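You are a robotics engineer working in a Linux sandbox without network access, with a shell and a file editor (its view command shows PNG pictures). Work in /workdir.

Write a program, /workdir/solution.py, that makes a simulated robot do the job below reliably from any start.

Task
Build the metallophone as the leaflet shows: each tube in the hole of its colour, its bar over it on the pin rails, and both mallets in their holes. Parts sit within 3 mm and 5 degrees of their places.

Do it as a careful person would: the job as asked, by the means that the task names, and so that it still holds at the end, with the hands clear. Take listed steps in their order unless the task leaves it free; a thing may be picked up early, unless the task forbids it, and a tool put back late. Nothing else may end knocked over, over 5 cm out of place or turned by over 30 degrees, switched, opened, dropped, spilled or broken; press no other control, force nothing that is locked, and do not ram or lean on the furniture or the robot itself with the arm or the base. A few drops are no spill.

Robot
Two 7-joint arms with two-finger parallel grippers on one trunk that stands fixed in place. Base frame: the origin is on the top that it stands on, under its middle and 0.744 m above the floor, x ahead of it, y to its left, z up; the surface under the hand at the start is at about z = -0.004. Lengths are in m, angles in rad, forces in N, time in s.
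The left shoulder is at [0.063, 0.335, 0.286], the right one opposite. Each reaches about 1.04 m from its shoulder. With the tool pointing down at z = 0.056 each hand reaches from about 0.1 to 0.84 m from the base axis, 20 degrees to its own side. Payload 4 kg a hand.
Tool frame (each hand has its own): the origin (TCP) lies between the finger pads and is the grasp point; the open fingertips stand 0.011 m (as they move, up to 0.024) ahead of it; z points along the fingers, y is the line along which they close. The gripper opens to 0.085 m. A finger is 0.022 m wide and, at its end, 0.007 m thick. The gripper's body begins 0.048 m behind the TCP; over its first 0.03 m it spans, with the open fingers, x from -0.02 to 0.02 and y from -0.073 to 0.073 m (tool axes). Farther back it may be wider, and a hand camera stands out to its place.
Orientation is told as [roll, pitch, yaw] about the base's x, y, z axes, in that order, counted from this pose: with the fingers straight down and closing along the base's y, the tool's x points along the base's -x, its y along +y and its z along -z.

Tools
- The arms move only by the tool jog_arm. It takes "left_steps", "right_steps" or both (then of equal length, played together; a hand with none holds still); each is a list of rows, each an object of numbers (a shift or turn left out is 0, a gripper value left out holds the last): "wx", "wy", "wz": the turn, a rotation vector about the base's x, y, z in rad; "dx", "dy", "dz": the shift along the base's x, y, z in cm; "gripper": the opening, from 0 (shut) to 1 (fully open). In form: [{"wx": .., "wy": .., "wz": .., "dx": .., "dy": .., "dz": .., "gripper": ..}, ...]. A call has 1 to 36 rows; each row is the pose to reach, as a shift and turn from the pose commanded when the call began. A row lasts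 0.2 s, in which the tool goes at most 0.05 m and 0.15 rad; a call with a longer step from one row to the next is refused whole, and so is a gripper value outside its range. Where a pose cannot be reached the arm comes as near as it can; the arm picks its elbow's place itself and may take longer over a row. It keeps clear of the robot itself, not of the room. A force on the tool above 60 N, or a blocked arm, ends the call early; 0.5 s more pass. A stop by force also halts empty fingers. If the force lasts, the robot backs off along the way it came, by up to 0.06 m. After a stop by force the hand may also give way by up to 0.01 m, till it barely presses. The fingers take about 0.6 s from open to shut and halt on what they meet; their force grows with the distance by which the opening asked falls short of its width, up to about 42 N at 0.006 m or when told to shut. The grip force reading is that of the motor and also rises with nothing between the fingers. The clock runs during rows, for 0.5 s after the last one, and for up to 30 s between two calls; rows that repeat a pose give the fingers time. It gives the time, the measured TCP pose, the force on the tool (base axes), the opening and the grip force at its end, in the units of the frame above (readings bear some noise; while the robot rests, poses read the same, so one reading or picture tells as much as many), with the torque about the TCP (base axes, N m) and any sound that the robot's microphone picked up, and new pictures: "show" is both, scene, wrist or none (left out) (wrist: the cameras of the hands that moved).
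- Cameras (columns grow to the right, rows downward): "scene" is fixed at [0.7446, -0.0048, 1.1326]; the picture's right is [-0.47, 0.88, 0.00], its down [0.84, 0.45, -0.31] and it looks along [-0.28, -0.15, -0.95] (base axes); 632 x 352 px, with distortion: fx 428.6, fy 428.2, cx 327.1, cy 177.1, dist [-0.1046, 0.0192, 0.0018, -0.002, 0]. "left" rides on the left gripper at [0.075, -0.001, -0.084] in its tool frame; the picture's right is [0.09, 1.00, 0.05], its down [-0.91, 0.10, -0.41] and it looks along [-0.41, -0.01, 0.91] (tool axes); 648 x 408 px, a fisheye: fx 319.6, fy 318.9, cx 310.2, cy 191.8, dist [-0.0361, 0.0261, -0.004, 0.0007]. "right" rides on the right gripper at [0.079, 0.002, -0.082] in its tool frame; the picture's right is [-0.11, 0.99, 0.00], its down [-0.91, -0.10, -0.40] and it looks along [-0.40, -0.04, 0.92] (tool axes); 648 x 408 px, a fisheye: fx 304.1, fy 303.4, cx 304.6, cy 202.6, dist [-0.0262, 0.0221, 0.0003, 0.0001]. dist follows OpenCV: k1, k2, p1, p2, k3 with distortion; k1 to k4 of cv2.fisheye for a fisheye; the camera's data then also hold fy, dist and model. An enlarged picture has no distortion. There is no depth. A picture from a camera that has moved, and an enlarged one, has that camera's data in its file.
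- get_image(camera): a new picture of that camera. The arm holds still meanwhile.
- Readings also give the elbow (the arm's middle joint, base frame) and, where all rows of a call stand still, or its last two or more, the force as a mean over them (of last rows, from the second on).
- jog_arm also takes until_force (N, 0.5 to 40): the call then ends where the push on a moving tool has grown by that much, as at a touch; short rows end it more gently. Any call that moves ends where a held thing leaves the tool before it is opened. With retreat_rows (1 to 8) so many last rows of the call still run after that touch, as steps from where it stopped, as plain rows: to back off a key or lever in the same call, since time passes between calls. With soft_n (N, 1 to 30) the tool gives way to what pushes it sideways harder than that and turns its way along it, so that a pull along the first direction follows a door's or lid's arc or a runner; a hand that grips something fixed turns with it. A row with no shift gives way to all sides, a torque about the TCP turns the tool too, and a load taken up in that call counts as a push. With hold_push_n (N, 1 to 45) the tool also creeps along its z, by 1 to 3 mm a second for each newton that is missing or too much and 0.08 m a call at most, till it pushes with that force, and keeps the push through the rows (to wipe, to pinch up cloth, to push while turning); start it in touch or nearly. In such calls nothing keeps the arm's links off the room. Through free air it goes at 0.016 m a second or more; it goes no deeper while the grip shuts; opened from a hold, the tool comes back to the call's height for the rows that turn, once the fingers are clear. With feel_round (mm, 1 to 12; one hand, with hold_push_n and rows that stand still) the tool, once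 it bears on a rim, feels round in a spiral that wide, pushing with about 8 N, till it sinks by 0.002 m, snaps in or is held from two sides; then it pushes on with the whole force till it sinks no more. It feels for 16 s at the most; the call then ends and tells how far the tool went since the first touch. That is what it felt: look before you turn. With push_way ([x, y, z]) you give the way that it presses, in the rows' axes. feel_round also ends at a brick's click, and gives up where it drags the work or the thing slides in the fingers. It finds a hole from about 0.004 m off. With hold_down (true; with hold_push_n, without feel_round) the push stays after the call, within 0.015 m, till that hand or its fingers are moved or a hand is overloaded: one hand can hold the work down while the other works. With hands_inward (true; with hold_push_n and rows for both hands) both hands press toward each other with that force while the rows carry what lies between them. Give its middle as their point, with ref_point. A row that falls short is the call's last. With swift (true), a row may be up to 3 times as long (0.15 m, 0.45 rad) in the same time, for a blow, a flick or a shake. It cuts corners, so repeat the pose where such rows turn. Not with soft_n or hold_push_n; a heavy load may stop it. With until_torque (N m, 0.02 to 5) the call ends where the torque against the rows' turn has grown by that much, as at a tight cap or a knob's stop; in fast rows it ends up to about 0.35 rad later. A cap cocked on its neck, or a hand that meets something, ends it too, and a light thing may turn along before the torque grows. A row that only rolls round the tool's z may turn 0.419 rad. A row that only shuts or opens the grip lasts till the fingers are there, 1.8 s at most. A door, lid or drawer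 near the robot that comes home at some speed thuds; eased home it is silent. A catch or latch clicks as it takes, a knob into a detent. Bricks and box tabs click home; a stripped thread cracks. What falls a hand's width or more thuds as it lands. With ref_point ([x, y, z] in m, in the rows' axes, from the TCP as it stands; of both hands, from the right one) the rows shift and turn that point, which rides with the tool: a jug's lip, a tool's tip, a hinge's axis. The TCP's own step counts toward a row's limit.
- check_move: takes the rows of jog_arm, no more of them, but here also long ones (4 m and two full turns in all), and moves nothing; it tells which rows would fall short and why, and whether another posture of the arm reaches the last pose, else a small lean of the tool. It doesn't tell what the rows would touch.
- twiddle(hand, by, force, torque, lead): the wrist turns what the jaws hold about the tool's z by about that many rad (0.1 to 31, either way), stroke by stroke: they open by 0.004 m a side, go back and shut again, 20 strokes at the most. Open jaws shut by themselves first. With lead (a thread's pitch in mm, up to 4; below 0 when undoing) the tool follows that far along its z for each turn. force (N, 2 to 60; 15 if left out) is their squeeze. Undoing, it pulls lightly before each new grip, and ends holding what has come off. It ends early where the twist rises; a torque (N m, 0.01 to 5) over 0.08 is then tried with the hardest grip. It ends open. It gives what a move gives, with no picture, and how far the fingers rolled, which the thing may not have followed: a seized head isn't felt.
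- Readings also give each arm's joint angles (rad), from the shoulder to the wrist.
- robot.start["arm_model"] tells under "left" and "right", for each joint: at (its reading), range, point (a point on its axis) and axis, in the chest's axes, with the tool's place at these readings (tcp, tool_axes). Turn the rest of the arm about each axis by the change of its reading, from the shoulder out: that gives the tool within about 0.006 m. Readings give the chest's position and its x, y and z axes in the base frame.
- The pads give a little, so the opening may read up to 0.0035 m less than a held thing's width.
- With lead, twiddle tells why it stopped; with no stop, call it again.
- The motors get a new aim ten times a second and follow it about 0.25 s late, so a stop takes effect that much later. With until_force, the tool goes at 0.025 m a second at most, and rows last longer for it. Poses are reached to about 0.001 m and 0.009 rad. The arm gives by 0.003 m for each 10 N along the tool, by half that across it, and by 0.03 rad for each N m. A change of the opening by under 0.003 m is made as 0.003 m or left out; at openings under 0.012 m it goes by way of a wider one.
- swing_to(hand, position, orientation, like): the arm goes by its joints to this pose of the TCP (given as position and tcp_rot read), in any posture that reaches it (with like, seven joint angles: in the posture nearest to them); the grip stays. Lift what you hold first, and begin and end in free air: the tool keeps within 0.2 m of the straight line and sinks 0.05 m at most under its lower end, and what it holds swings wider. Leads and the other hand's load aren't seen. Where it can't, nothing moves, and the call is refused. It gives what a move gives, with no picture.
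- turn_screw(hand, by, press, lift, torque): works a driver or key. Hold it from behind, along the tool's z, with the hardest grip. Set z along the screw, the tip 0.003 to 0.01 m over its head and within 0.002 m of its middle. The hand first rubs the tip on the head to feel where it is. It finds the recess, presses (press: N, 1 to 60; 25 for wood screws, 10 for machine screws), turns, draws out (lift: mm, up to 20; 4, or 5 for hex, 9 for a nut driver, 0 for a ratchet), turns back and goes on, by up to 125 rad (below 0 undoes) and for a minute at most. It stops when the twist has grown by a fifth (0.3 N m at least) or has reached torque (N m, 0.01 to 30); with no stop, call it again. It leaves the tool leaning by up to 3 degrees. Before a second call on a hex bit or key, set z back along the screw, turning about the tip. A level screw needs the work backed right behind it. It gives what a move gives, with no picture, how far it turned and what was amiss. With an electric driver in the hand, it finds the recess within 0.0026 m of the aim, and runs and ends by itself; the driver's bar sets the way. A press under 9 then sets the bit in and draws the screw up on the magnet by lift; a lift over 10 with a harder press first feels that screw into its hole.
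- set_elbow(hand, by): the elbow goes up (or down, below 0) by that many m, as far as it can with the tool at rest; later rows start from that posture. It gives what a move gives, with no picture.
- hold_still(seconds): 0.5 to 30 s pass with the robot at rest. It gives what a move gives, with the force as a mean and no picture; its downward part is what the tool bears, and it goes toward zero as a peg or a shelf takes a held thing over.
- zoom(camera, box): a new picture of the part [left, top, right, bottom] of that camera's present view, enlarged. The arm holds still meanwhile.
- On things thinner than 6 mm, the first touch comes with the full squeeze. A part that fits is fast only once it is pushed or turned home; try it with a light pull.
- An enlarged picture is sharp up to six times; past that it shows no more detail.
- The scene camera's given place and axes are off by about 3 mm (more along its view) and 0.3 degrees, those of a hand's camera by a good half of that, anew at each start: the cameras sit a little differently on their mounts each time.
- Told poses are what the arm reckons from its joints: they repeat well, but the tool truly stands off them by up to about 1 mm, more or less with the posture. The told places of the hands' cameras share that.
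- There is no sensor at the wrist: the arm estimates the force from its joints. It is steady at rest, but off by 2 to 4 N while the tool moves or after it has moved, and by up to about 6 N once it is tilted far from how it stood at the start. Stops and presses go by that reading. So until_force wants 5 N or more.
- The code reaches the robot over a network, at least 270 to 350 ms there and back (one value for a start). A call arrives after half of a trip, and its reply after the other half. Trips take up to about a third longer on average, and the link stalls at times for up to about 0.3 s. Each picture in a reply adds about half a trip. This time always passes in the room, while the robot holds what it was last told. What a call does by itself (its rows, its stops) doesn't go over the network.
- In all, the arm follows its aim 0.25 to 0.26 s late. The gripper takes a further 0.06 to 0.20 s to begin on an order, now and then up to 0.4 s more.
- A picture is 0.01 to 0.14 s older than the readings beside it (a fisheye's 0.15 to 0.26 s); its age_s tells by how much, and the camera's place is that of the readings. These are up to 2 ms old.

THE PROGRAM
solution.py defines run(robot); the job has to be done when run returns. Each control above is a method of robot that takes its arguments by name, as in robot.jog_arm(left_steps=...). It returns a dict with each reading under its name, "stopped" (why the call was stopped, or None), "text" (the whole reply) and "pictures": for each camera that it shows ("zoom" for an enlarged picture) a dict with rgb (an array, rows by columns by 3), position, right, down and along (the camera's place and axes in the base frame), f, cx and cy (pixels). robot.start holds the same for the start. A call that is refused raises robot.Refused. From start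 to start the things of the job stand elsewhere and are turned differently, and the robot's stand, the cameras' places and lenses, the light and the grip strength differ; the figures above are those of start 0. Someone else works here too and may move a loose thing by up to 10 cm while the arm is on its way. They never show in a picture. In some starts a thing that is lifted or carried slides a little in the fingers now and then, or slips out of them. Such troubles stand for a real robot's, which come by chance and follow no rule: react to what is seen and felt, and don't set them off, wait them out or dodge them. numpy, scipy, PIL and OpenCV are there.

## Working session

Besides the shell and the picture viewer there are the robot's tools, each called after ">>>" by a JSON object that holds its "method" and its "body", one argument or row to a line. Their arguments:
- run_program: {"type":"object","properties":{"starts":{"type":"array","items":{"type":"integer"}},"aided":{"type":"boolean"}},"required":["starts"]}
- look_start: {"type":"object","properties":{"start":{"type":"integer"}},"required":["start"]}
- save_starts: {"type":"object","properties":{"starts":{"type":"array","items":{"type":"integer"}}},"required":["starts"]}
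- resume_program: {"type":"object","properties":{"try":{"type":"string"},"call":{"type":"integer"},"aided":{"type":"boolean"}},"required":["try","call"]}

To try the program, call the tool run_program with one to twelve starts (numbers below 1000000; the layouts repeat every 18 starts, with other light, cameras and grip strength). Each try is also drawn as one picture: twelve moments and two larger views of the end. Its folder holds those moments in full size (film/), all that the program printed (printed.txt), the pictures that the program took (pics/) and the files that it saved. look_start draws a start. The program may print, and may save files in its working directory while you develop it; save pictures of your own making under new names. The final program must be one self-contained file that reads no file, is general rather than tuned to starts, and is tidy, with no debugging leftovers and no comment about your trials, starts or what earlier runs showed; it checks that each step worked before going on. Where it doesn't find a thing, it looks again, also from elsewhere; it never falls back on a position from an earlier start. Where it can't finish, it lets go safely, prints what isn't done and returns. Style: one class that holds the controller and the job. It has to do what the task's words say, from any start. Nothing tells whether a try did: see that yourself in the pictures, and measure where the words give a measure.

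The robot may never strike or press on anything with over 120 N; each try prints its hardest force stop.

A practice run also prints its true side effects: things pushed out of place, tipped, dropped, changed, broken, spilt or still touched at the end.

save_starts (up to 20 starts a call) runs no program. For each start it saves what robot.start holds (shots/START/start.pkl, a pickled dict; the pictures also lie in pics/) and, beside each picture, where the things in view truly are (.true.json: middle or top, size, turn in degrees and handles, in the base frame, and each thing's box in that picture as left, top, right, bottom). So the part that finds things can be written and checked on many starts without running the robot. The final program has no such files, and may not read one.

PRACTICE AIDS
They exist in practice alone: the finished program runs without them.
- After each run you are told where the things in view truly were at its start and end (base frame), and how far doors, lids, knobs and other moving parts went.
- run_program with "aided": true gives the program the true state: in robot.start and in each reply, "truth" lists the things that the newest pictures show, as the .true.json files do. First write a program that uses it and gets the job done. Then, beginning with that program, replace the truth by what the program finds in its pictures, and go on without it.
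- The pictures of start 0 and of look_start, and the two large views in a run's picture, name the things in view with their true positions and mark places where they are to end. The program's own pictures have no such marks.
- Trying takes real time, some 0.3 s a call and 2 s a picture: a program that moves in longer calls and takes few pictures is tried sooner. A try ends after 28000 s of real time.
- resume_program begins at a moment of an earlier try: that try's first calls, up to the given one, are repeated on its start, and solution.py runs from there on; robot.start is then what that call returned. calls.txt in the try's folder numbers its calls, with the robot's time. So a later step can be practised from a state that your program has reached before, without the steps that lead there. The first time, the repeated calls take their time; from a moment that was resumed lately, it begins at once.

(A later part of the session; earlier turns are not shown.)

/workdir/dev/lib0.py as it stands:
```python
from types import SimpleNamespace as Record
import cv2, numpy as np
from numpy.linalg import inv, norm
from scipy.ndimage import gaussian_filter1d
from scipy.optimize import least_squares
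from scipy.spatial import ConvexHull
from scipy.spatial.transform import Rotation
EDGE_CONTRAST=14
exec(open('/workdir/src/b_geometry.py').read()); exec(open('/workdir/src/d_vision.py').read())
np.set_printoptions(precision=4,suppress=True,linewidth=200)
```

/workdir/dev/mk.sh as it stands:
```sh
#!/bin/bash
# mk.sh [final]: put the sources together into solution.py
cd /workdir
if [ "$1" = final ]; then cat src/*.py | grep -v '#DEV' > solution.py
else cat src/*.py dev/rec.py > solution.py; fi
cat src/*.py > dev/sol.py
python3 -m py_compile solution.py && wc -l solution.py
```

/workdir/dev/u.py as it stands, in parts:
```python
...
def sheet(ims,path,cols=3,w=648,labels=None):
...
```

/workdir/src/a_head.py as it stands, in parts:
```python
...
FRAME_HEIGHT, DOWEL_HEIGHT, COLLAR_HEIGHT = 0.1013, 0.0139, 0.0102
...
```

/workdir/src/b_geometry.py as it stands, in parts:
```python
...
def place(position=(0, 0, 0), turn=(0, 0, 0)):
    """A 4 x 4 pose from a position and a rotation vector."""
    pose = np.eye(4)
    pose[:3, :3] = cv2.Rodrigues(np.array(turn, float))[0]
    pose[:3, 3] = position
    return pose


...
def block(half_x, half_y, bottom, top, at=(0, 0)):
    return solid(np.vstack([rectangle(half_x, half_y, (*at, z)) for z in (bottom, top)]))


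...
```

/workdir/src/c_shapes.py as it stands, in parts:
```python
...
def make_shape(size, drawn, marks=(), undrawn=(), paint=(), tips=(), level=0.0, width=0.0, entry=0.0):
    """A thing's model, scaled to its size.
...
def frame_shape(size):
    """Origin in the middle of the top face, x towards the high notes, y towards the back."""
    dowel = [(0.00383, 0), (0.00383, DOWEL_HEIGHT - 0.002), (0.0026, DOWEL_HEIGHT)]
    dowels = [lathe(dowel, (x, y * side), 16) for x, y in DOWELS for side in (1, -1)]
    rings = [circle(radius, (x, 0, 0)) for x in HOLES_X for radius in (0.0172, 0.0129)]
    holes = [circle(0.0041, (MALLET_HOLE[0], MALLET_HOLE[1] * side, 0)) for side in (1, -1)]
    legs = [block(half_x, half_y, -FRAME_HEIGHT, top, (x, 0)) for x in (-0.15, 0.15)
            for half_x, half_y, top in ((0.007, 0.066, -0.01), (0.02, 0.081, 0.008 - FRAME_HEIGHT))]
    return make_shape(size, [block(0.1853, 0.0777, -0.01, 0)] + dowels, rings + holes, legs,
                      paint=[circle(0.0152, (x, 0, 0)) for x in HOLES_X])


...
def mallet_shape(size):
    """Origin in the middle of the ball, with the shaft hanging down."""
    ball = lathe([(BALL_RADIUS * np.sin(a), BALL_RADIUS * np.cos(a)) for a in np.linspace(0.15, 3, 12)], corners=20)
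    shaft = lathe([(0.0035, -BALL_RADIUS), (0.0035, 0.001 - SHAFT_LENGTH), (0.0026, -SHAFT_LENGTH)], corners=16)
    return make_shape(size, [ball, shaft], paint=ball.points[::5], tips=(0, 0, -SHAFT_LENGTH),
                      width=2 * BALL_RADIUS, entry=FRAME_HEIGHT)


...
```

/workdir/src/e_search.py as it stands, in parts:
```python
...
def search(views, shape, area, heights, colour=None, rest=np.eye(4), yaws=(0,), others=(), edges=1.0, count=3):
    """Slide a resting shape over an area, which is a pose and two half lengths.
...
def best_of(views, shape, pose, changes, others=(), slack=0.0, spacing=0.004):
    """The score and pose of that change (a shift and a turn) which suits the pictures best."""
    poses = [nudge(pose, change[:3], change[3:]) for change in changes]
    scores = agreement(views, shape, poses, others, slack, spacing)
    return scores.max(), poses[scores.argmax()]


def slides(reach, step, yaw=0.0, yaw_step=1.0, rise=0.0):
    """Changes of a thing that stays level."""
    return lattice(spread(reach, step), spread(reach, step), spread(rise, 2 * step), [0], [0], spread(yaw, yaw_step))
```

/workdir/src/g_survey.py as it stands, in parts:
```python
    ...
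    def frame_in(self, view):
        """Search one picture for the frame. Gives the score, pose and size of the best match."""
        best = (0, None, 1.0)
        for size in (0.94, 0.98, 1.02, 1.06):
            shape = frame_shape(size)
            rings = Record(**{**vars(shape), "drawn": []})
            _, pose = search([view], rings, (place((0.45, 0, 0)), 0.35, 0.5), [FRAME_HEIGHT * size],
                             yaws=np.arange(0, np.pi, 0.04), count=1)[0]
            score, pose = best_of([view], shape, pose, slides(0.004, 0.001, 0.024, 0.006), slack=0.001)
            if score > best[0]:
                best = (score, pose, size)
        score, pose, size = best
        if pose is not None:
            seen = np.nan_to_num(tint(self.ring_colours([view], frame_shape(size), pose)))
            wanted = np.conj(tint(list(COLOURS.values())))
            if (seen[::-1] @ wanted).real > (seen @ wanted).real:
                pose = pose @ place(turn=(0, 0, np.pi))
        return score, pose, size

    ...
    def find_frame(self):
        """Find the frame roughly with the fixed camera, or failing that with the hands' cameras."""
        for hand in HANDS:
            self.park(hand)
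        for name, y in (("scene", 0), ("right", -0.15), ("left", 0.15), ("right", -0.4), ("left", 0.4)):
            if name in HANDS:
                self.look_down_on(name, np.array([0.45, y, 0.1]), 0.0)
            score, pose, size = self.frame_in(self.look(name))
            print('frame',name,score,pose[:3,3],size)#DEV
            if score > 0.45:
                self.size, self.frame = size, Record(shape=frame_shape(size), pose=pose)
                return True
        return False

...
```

```bash
cd /workdir; cat dev/rec.py dev/u.py dev/t6.py; cat dev/t1.py | head -80; ls runs/004_start0 runs/004_start0/pics | head -60
```

```text
# ---- development recorder
import pickle as _pickle, time as _time, traceback as _tb
np.set_printoptions(precision=4, suppress=True, linewidth=200)
_run = run
class _Rec:
    def __init__(s, robot):
        s._r = robot; s.start = robot.start; s.Refused = robot.Refused; s.log = [('start', {}, s._strip(robot.start), 0)]
    def _strip(s, r):
        r = dict(r); r['pictures'] = {c: {k: v for k, v in p.items() if k != 'rgb'} for c, p in r.get('pictures', {}).items()}
        return r
    def __getattr__(s, name):
        def call(**kw):
            t = _time.time()
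            try: r = getattr(s._r, name)(**kw)
            except s.Refused as e:
                s.log.append((name, kw, str(e), 0)); print('  !! refused', len(s.log)-1, name, e); raise
            s.log.append((name, kw, s._strip(r), _time.time() - t))
            if r['stopped']: print('  !! stopped', len(s.log)-1, r['stopped'][:150])
            for line in r['text'].split('\n'):
                if name != 'check_move' and ('reach' in line or 'sound' in line or 'heard' in line): print('  !!', len(s.log)-1, line[:200])
            return r
        return call
def run(robot):
    rec = _Rec(robot); t = _time.time(); c = _time.process_time()
    try: _run(rec)
    except Exception: print('CRASH', _tb.format_exc())
    finally:
        _pickle.dump(rec.log, open('log.pkl', 'wb'))
        print('real %.0f cpu %.0f calls %d' % (_time.time() - t, _time.process_time() - c, len(rec.log)))
        print(' ' * 2500)
import json,glob,pickle,numpy as np,cv2
def truth(i):
    T={}
    for c in ['scene','left','right']:
        for t in json.load(open(f'/workdir/shots/{i}/pics/000_{c}.true.json'))['things']: T[t['name']]=t
    return T
def start(i): return pickle.load(open(f'/workdir/shots/{i}/start.pkl','rb'))
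def loadpic(path):
    p=json.load(open(path[:-4]+'.json')); p['rgb']=cv2.imread(path)[:,:,::-1].copy(); return p
def ray(p,uv):
    uv=np.array(uv,float).reshape(-1,1,2)
    K=np.array([[p['f'],0,p['cx']],[0,p.get('fy',p['f']),p['cy']],[0,0,1]])
    m=p.get('model')
    if m=='fisheye': n=cv2.fisheye.undistortPoints(uv,K,np.array(p['dist'],float))
    else: n=cv2.undistortPoints(uv,K,np.array(p.get('dist',[0,0,0,0,0]),float))
    n=n.reshape(-1,2); R=np.array([p['right'],p['down'],p['along']],float)
    d=np.c_[n,np.ones(len(n))]@R
    return d/np.linalg.norm(d,axis=1)[:,None]
def onz(p,uv,z):
    d=ray(p,uv); o=np.array(p['position']); return o+d*((z-o[2])/d[:,2])[:,None]
def tri(obs):
    A=np.zeros((3,3));b=np.zeros(3)
    for p,uv in obs:
        d=ray(p,uv)[0];M=np.eye(3)-np.outer(d,d);A+=M;b+=M@np.array(p['position'])
    return np.linalg.solve(A,b)
def sheet(ims,path,cols=3,w=648,labels=None):
    out=[]
    for k,im in enumerate(ims):
        im=np.ascontiguousarray(im)
        if im.ndim==2: im=np.dstack([im]*3)
        im=cv2.resize(im,(w,int(round(im.shape[0]*w/im.shape[1]))),interpolation=cv2.INTER_AREA if w<im.shape[1] else cv2.INTER_CUBIC)
        if labels is not None: cv2.putText(im,str(labels[k]),(4,16),0,0.55,(255,255,255),1)
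        out.append(im)
    rows=[]
    for i in range(0,len(out),cols):
        r=out[i:i+cols];h=max(x.shape[0] for x in r)
        r=[np.pad(x,((0,h-x.shape[0]),(0,0),(0,0))) for x in r]+[np.zeros((h,w,3),np.uint8)]*(cols-len(r))
        rows.append(np.hstack(r))
    cv2.imwrite(path,np.vstack(rows)[:,:,::-1])
from u import *
from sol import *
import time
np.set_printoptions(precision=4,suppress=True,linewidth=200)
for i in range(18):
    s=start(i);b=MetallophoneBuilder(Record(start=s));t=time.time()
    sc,p,size=b.frame_in(b.corrected(b.cameras['scene'].lens))
    print(i,round(sc,2),p[:3,3],np.degrees(np.arctan2(p[1,0],p[0,0])).round(),size,round(truth(i)['red tone bar']['size'][1]/.174,3),round(time.time()-t,1),[(round(b.twist(h),2),round(b.posture(h,b.tool(h)).twist,2)) for h in HANDS].__repr__().replace('np.float64',''))
from u import *
from lib0 import *
L=pickle.load(open('../runs/003_start0/log.pkl','rb'));L2=pickle.load(open('../runs/004_start0/log.pkl','rb'))
rings=Record(solids=[],drawn=[],marks=[circle(r,((k-3.5)*.037,0,0)) for k in range(8) for r in (0.0174,0.0130)])
F0=place([0.4147,-0.1412,0.095],[0,0,np.radians(134.8)])
V=[make_view(e['pic'],e['cam']) for e in L+L2]
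ids=[1,3,8,9,12,13,28+13,28+17,28+27]
obs=[]
for i in ids:
    v=V[i];g=lattice(spread(.01,.001),spread(.01,.001),spread(.009,.003));ps=[nudge(F0,s) for s in g]
    sc=agreement([v],rings,ps,slack=0.0005,spacing=0.005);p=ps[sc.argmax()]
    p=fit([v],rings,p,np.diag([.005]*3+[.004,.004,.02]))
    print(i,sc.max().round(2),agreement([v],rings,[p]),p[:3,3],gap(F0,p)[1])
    obs.append((v,inv(v.pose)@p))
pts=lattice(np.arange(-3.5,4)*.037,[-.017,.017],[0])
def res(x):
    out=[]
    for v,c in obs:
        q=carry(c,pts);m=carry(inv(v.told@place(x[5:8],x[8:]))@nudge(F0,x[:3],[0,0,x[3]]),pts*(1+x[4]))
        ok=in_sight(v,carry(v.told,q))
        out.append(((unit(q)-unit(m))*norm(q,axis=1)[:,None])[ok].ravel()/0.0004/np.sqrt(ok.sum()/4))
    return out
x=least_squares(lambda x:np.concatenate(res(x)+[x[5:8]/.002,x[8:]/.003]),np.zeros(11),x_scale=.001).x
print(x*1000,[r.std().round(2) for r in res(x)])
for v in V:
    if v.camera=='left': v.pose=v.told@place(x[5:8],x[8:])
pickle.dump((x,nudge(F0,x[:3],[0,0,x[3]])),open('x0.pkl','wb'))
runs/004_start0:
calls.txt
film
film.png
log.pkl
pics
printed.txt
solution.py

runs/004_start0/pics:
000_left.json
000_left.png
000_right.json
000_right.png
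000_scene.json
000_scene.png
008_left.json
008_left.png
009_zoom.json
009_zoom.png
012_left.json
012_left.png
013_zoom.json
013_zoom.png
015_left.json
015_left.png
016_zoom.json
016_zoom.png
019_left.json
019_left.png
020_zoom.json
020_zoom.png
022_left.json
022_left.png
023_zoom.json
023_zoom.png
032_left.json
032_left.png
033_zoom.json
033_zoom.png
035_left.json
035_left.png
036_zoom.json
036_zoom.png
037_zoom.json
037_zoom.png
038_zoom.json
038_zoom.png
042_left.json
042_left.png
043_zoom.json
043_zoom.png
047_left.json
047_left.png
048_zoom.json
048_zoom.png
076_left.json
076_left.png
077_zoom.json
077_zoom.png
```

View /workdir/start0/pics/000_scene.png

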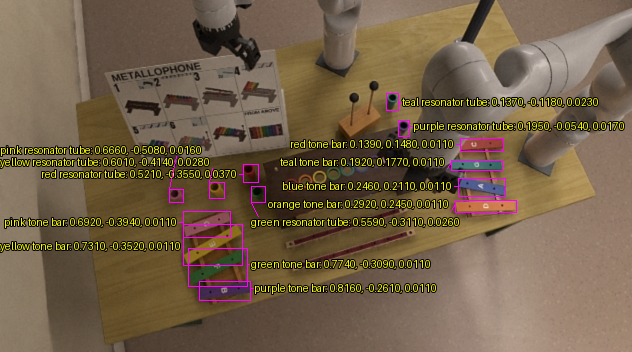

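```bash
cd /workdir; python3 - <<'E'
import re
s=open('src/c_shapes.py').read()
s=s.replace('''    legs = [block(half_x, half_y, -FRAME_HEIGHT, top, (x, 0)) for x in (-0.15, 0.15)
            for half_x, half_y, top in ((0.007, 0.066, -0.01), (0.02, 0.081, 0.008 - FRAME_HEIGHT))]
    return make_shape(size, [block(0.1853, 0.0777, -0.01, 0)]''','''    legs = [block(half_x, half_y, -FRAME_HEIGHT, top, (x * side, 0)) for side in (1, -1)
            for x, half_x, half_y, top in ((0.146, 0.007, 0.072, -0.012), (0.158, 0.023, 0.083, 0.008 - FRAME_HEIGHT))]
    return make_shape(size, [block(0.1853, 0.0777, -0.012, 0)]''')
s=s.replace("entry=FRAME_HEIGHT)","entry=FRAME_HEIGHT - 0.008)")
open('src/c_shapes.py','w').write(s)
s=open('src/g_survey.py').read()
s=s.replace('''            _, pose = search([view], rings, (place((0.45, 0, 0)), 0.35, 0.5), [FRAME_HEIGHT * size],
                             yaws=np.arange(0, np.pi, 0.04), count=1)[0]
            score, pose = best_of([view], shape, pose, slides(0.004, 0.001, 0.024, 0.006), slack=0.001)
            if score > best[0]:
                best = (score, pose, size)
''','''            for _, row in search([view], rings, (place((0.45, 0, 0)), 0.35, 0.5), [FRAME_HEIGHT * size],
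                                 yaws=np.arange(0, np.pi, 0.04)):
                for holes_off in range(-2, 3):
                    pose = row @ place((holes_off * 0.037 * size, 0, 0))
                    score, pose = best_of([view], shape, pose, slides(0.003, 0.0015, 0.02, 0.01), slack=0.002)
                    if score > best[0]:
                        best = (score, pose, size)
''')
open('src/g_survey.py','w').write(s)
E
dev/mk.sh; cd dev; python3 t6.py | cut -c1-70
```

```text
854 solution.py
0 0.48 [ 0.4173 -0.1429  0.0993] 134.0 0.98 1.0 5.6 [((-2.43), (-2.48)
1 0.56 [ 0.4465 -0.1735  0.1033] 132.0 1.02 1.0 5.5 [((-2.43), (-2.48)
2 0.53 [0.3765 0.246  0.0993] 100.0 0.98 1.006 5.6 [((2.67), (2.76)), 
3 0.62 [0.42   0.1635 0.0952] 84.0 0.94 0.96 5.6 [((2.69), (2.87)), ((
4 0.59 [ 0.41   -0.1745  0.1033] 121.0 1.02 1.057 5.7 [((-2.48), (-2.5
5 0.52 [ 0.453  -0.1535  0.0993] 129.0 0.98 0.983 5.9 [((-2.45), (-2.4
6 0.37 [ 0.4489 -0.1496  0.0952] 140.0 0.94 0.971 5.9 [((-2.48), (-2.5
7 0.52 [ 0.496  -0.1695  0.1074] 136.0 1.06 1.08 5.9 [((-2.47), (-2.46
8 0.64 [ 0.4685 -0.1325  0.0952] 140.0 0.94 0.931 5.9 [((-2.44), (-2.4
9 0.56 [ 0.374  -0.2395  0.1033] 120.0 1.02 1.034 5.9 [((-2.34), (-2.3
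10 0.46 [ 0.4375 -0.1206  0.0993] 136.0 0.98 0.983 5.9 [((-2.46), (-2.
11 0.68 [0.41   0.042  0.1074] 100.0 1.06 1.075 6.2 [((-2.43), (3.12))
12 0.62 [ 0.4825 -0.168   0.0952] 142.0 0.94 0.966 6.3 [((-2.4), (-2.4
13 0.36 [ 0.4023 -0.1488  0.0993] -56.0 0.98 0.948 6.0 [((-2.4), (-2.4
14 0.36 [ 0.439  -0.1456  0.0993] 127.0 0.98 1.0 6.1 [((-2.47), (-2.5)
15 0.75 [ 0.46   -0.112   0.1033] 144.0 1.02 1.023 6.0 [((-2.52), (-2.
16 0.57 [ 0.429  -0.1825  0.0952] 121.0 0.94 0.966 6.2 [((-2.47), (-2.
17 0.64 [ 0.5075 -0.134   0.0952] 143.0 0.94 0.943 6.4 [((-2.44), (-2.
```

```bash
cd /workdir; sed -i 's/if score > 0.45:/if score > 0.36:/' src/g_survey.py; dev/mk.sh
```

```text
854 solution.py
```

>>> {"method": "run_program", "body": {
  "starts": [0]
}}

```text
start 0: the program ran to its end; ended at 82 s after 40 calls; force stops 0; side effects: none; picture: runs/005_start0/film.png
truly, at the start (base frame, m): red resonator tube middle [0.521, -0.355, 0.037], turned 132.0 degrees; red tone bar middle [0.139, 0.148, 0.011], turned -147.0 degrees; orange resonator tube middle [0.072, 0.057, 0.032], turned 102.0 degrees; orange tone bar middle [0.292, 0.245, 0.011], turned -150.0 degrees; yellow resonator tube middle [0.601, -0.414, 0.028], turned 108.0 degrees; yellow tone bar middle [0.731, -0.352, 0.011], turned -120.0 degrees; green resonator tube middle [0.559, -0.311, 0.026], turned 99.0 degrees; green tone bar middle [0.774, -0.309, 0.011], turned 55.0 degrees; teal resonator tube middle [0.137, -0.118, 0.023], turned 106.0 degrees; teal tone bar middle [0.192, 0.177, 0.011], turned -153.0 degrees; blue resonator tube middle [0.142, 0.019, 0.02], turned 104.0 degrees; blue tone bar middle [0.246, 0.211, 0.011], turned -163.0 degrees; purple resonator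 tube middle [0.195, -0.054, 0.017], turned 119.0 degrees; purple tone bar middle [0.816, -0.261, 0.011], turned 36.0 degrees; pink resonator tube middle [0.666, -0.508, 0.016], turned 125.0 degrees; pink tone bar middle [0.692, -0.394, 0.011], turned 49.0 degrees
truly, at the end (base frame, m): red resonator tube middle [0.521, -0.355, 0.037], turned 132.0 degrees; red tone bar middle [0.139, 0.148, 0.011], turned -147.0 degrees; orange resonator tube middle [0.072, 0.057, 0.032], turned 102.0 degrees; orange tone bar middle [0.292, 0.245, 0.011], turned -150.0 degrees; yellow resonator tube middle [0.601, -0.414, 0.028], turned 108.0 degrees; yellow tone bar middle [0.731, -0.352, 0.011], turned -120.0 degrees; green resonator tube middle [0.559, -0.311, 0.026], turned 99.0 degrees; green tone bar middle [0.774, -0.309, 0.011], turned 55.0 degrees; teal resonator tube middle [0.137, -0.118, 0.023], turned 106.0 degrees; teal tone bar middle [0.192, 0.177, 0.011], turned -153.0 degrees; blue resonator tube middle [0.142, 0.019, 0.02], turned 104.0 degrees; blue tone bar middle [0.246, 0.211, 0.011], turned -163.0 degrees; purple resonator tube middle [0.195, -0.054, 0.017], turned 119.0 degrees; purple tone bar middle [0.816, -0.261, 0.011], turned 36.0 degrees; pink resonator tube middle [0.666, -0.508, 0.016], turned 125.0 degrees; pink tone bar middle [0.692, -0.394, 0.011], turned 49.0 degrees
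```

```bash
cd /workdir; cat runs/005_start0/printed.txt | cut -c1-200; cat runs/005_start0/calls.txt | cut -c1-150 | head -50; ls runs/005_start0/pics | grep png | tr '\n' ' '
```

```text
frame scene 0.5623367396766025 [ 0.4155 -0.1415  0.0993] 0.98
real 80 cpu 7 calls 41
                                                                                                                                                                                                        
1 4.3 s jog_arm
2 6.8 s jog_arm
3 7.2 s get_image
4 17.8 s jog_arm
5 18.1 s get_image
6 21.2 s jog_arm
7 21.5 s zoom
8 22.1 s get_image
9 26.4 s jog_arm
10 26.7 s zoom
11 27.3 s get_image
12 31.0 s jog_arm
13 31.3 s get_image
14 34.6 s jog_arm
15 34.9 s zoom
16 35.5 s get_image
17 39.4 s jog_arm
18 39.7 s zoom
19 40.3 s get_image
20 45.8 s jog_arm
21 49.6 s jog_arm
22 52.1 s set_elbow
23 52.5 s get_image
24 55.7 s jog_arm
25 56.0 s zoom
26 56.6 s get_image
27 60.9 s jog_arm
28 61.2 s zoom
29 61.8 s get_image
30 65.5 s jog_arm
31 67.8 s set_elbow
32 68.2 s get_image
33 71.7 s jog_arm
34 73.7 s set_elbow
35 74.0 s zoom
36 74.6 s get_image
37 78.5 s jog_arm
38 80.5 s set_elbow
39 80.9 s zoom
40 81.5 s get_image
000_left.png 000_right.png 000_scene.png 004_scene.png 007_left.png 009_zoom.png 010_left.png 013_zoom.png 014_left.png 016_left.png 019_zoom.png 020_left.png 022_zoom.png 024_left.png 030_right.png 032_zoom.png 033_right.png 036_zoom.png 037_right.png 041_right.png 045_zoom.png 046_right.png 050_zoom.png 051_right.png 
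```

View /workdir/runs/005_start0/film.png

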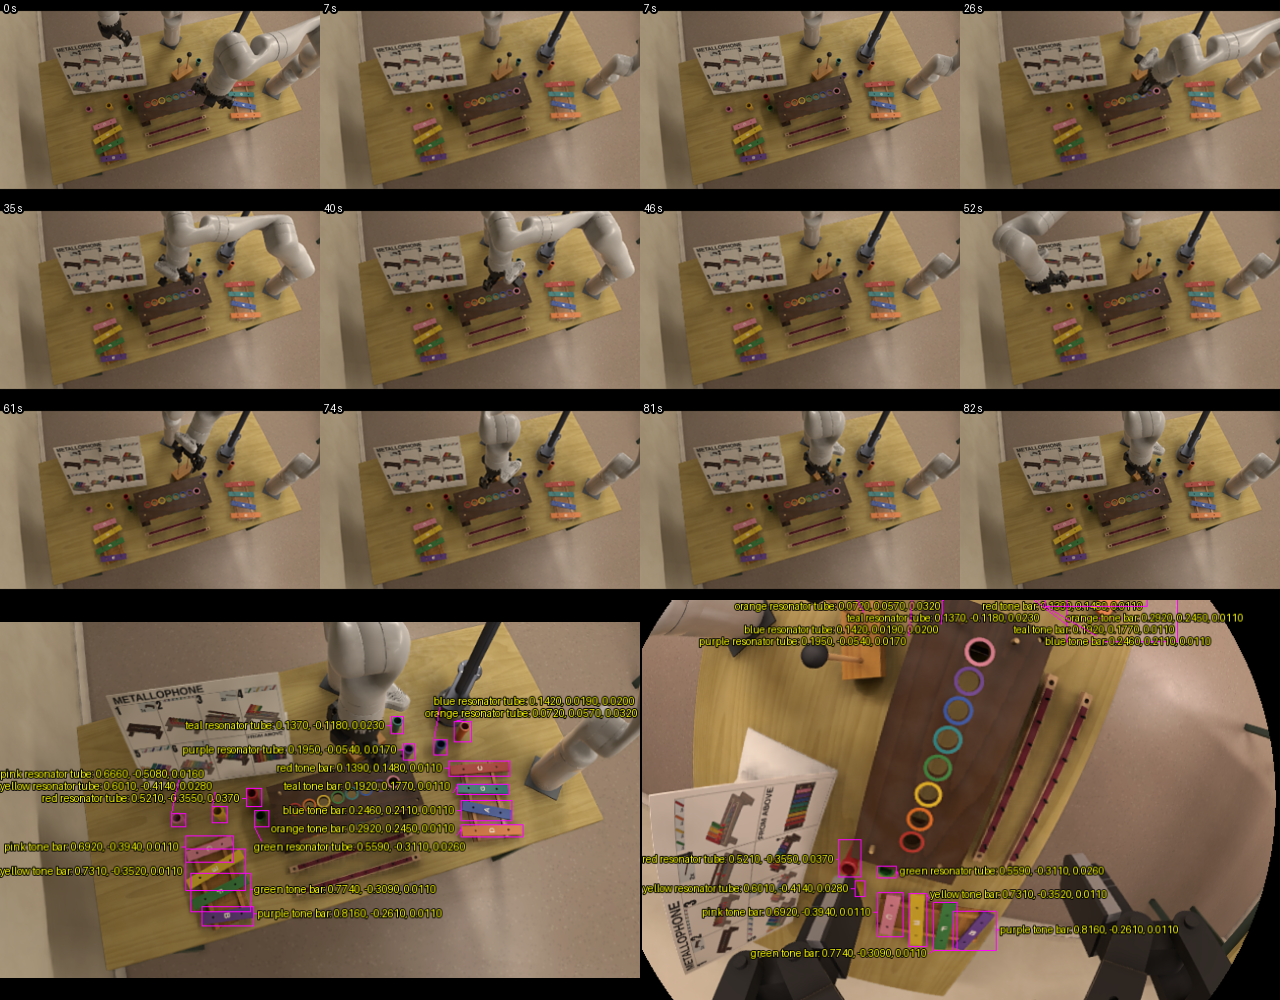

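```bash
cd /workdir/dev; cat > sh.py <<'E'
import sys
from u import *
run=glob.glob(f'/workdir/runs/{int(sys.argv[1]):03d}_*')[0]
fs=sorted(glob.glob(run+'/pics/*.png'),key=lambda f:int(f.split('/')[-1].split('_')[0]))
sel=sys.argv[2]
if sel[0].isdigit():
    ids=[int(x) for x in sel.split(',')] if '-' not in sel else range(int(sel.split('-')[0]),int(sel.split('-')[1])+1)
    fs=[f for f in fs if int(f.split('/')[-1].split('_')[0]) in ids]
else: fs=[f for f in fs if any(k in f.split('/')[-1] for k in sel.split(',')) and '000_' not in f]
cols=int(sys.argv[3]) if len(sys.argv)>3 else 4; w=int(sys.argv[4]) if len(sys.argv)>4 else 380
sheet([cv2.imread(f)[:,:,::-1] for f in fs],'/workdir/v/s.png',cols,w,[f.split('/')[-1][:-4] for f in fs])
E
python3 sh.py 5 left,right 3 500
```

```text
(no output)
```

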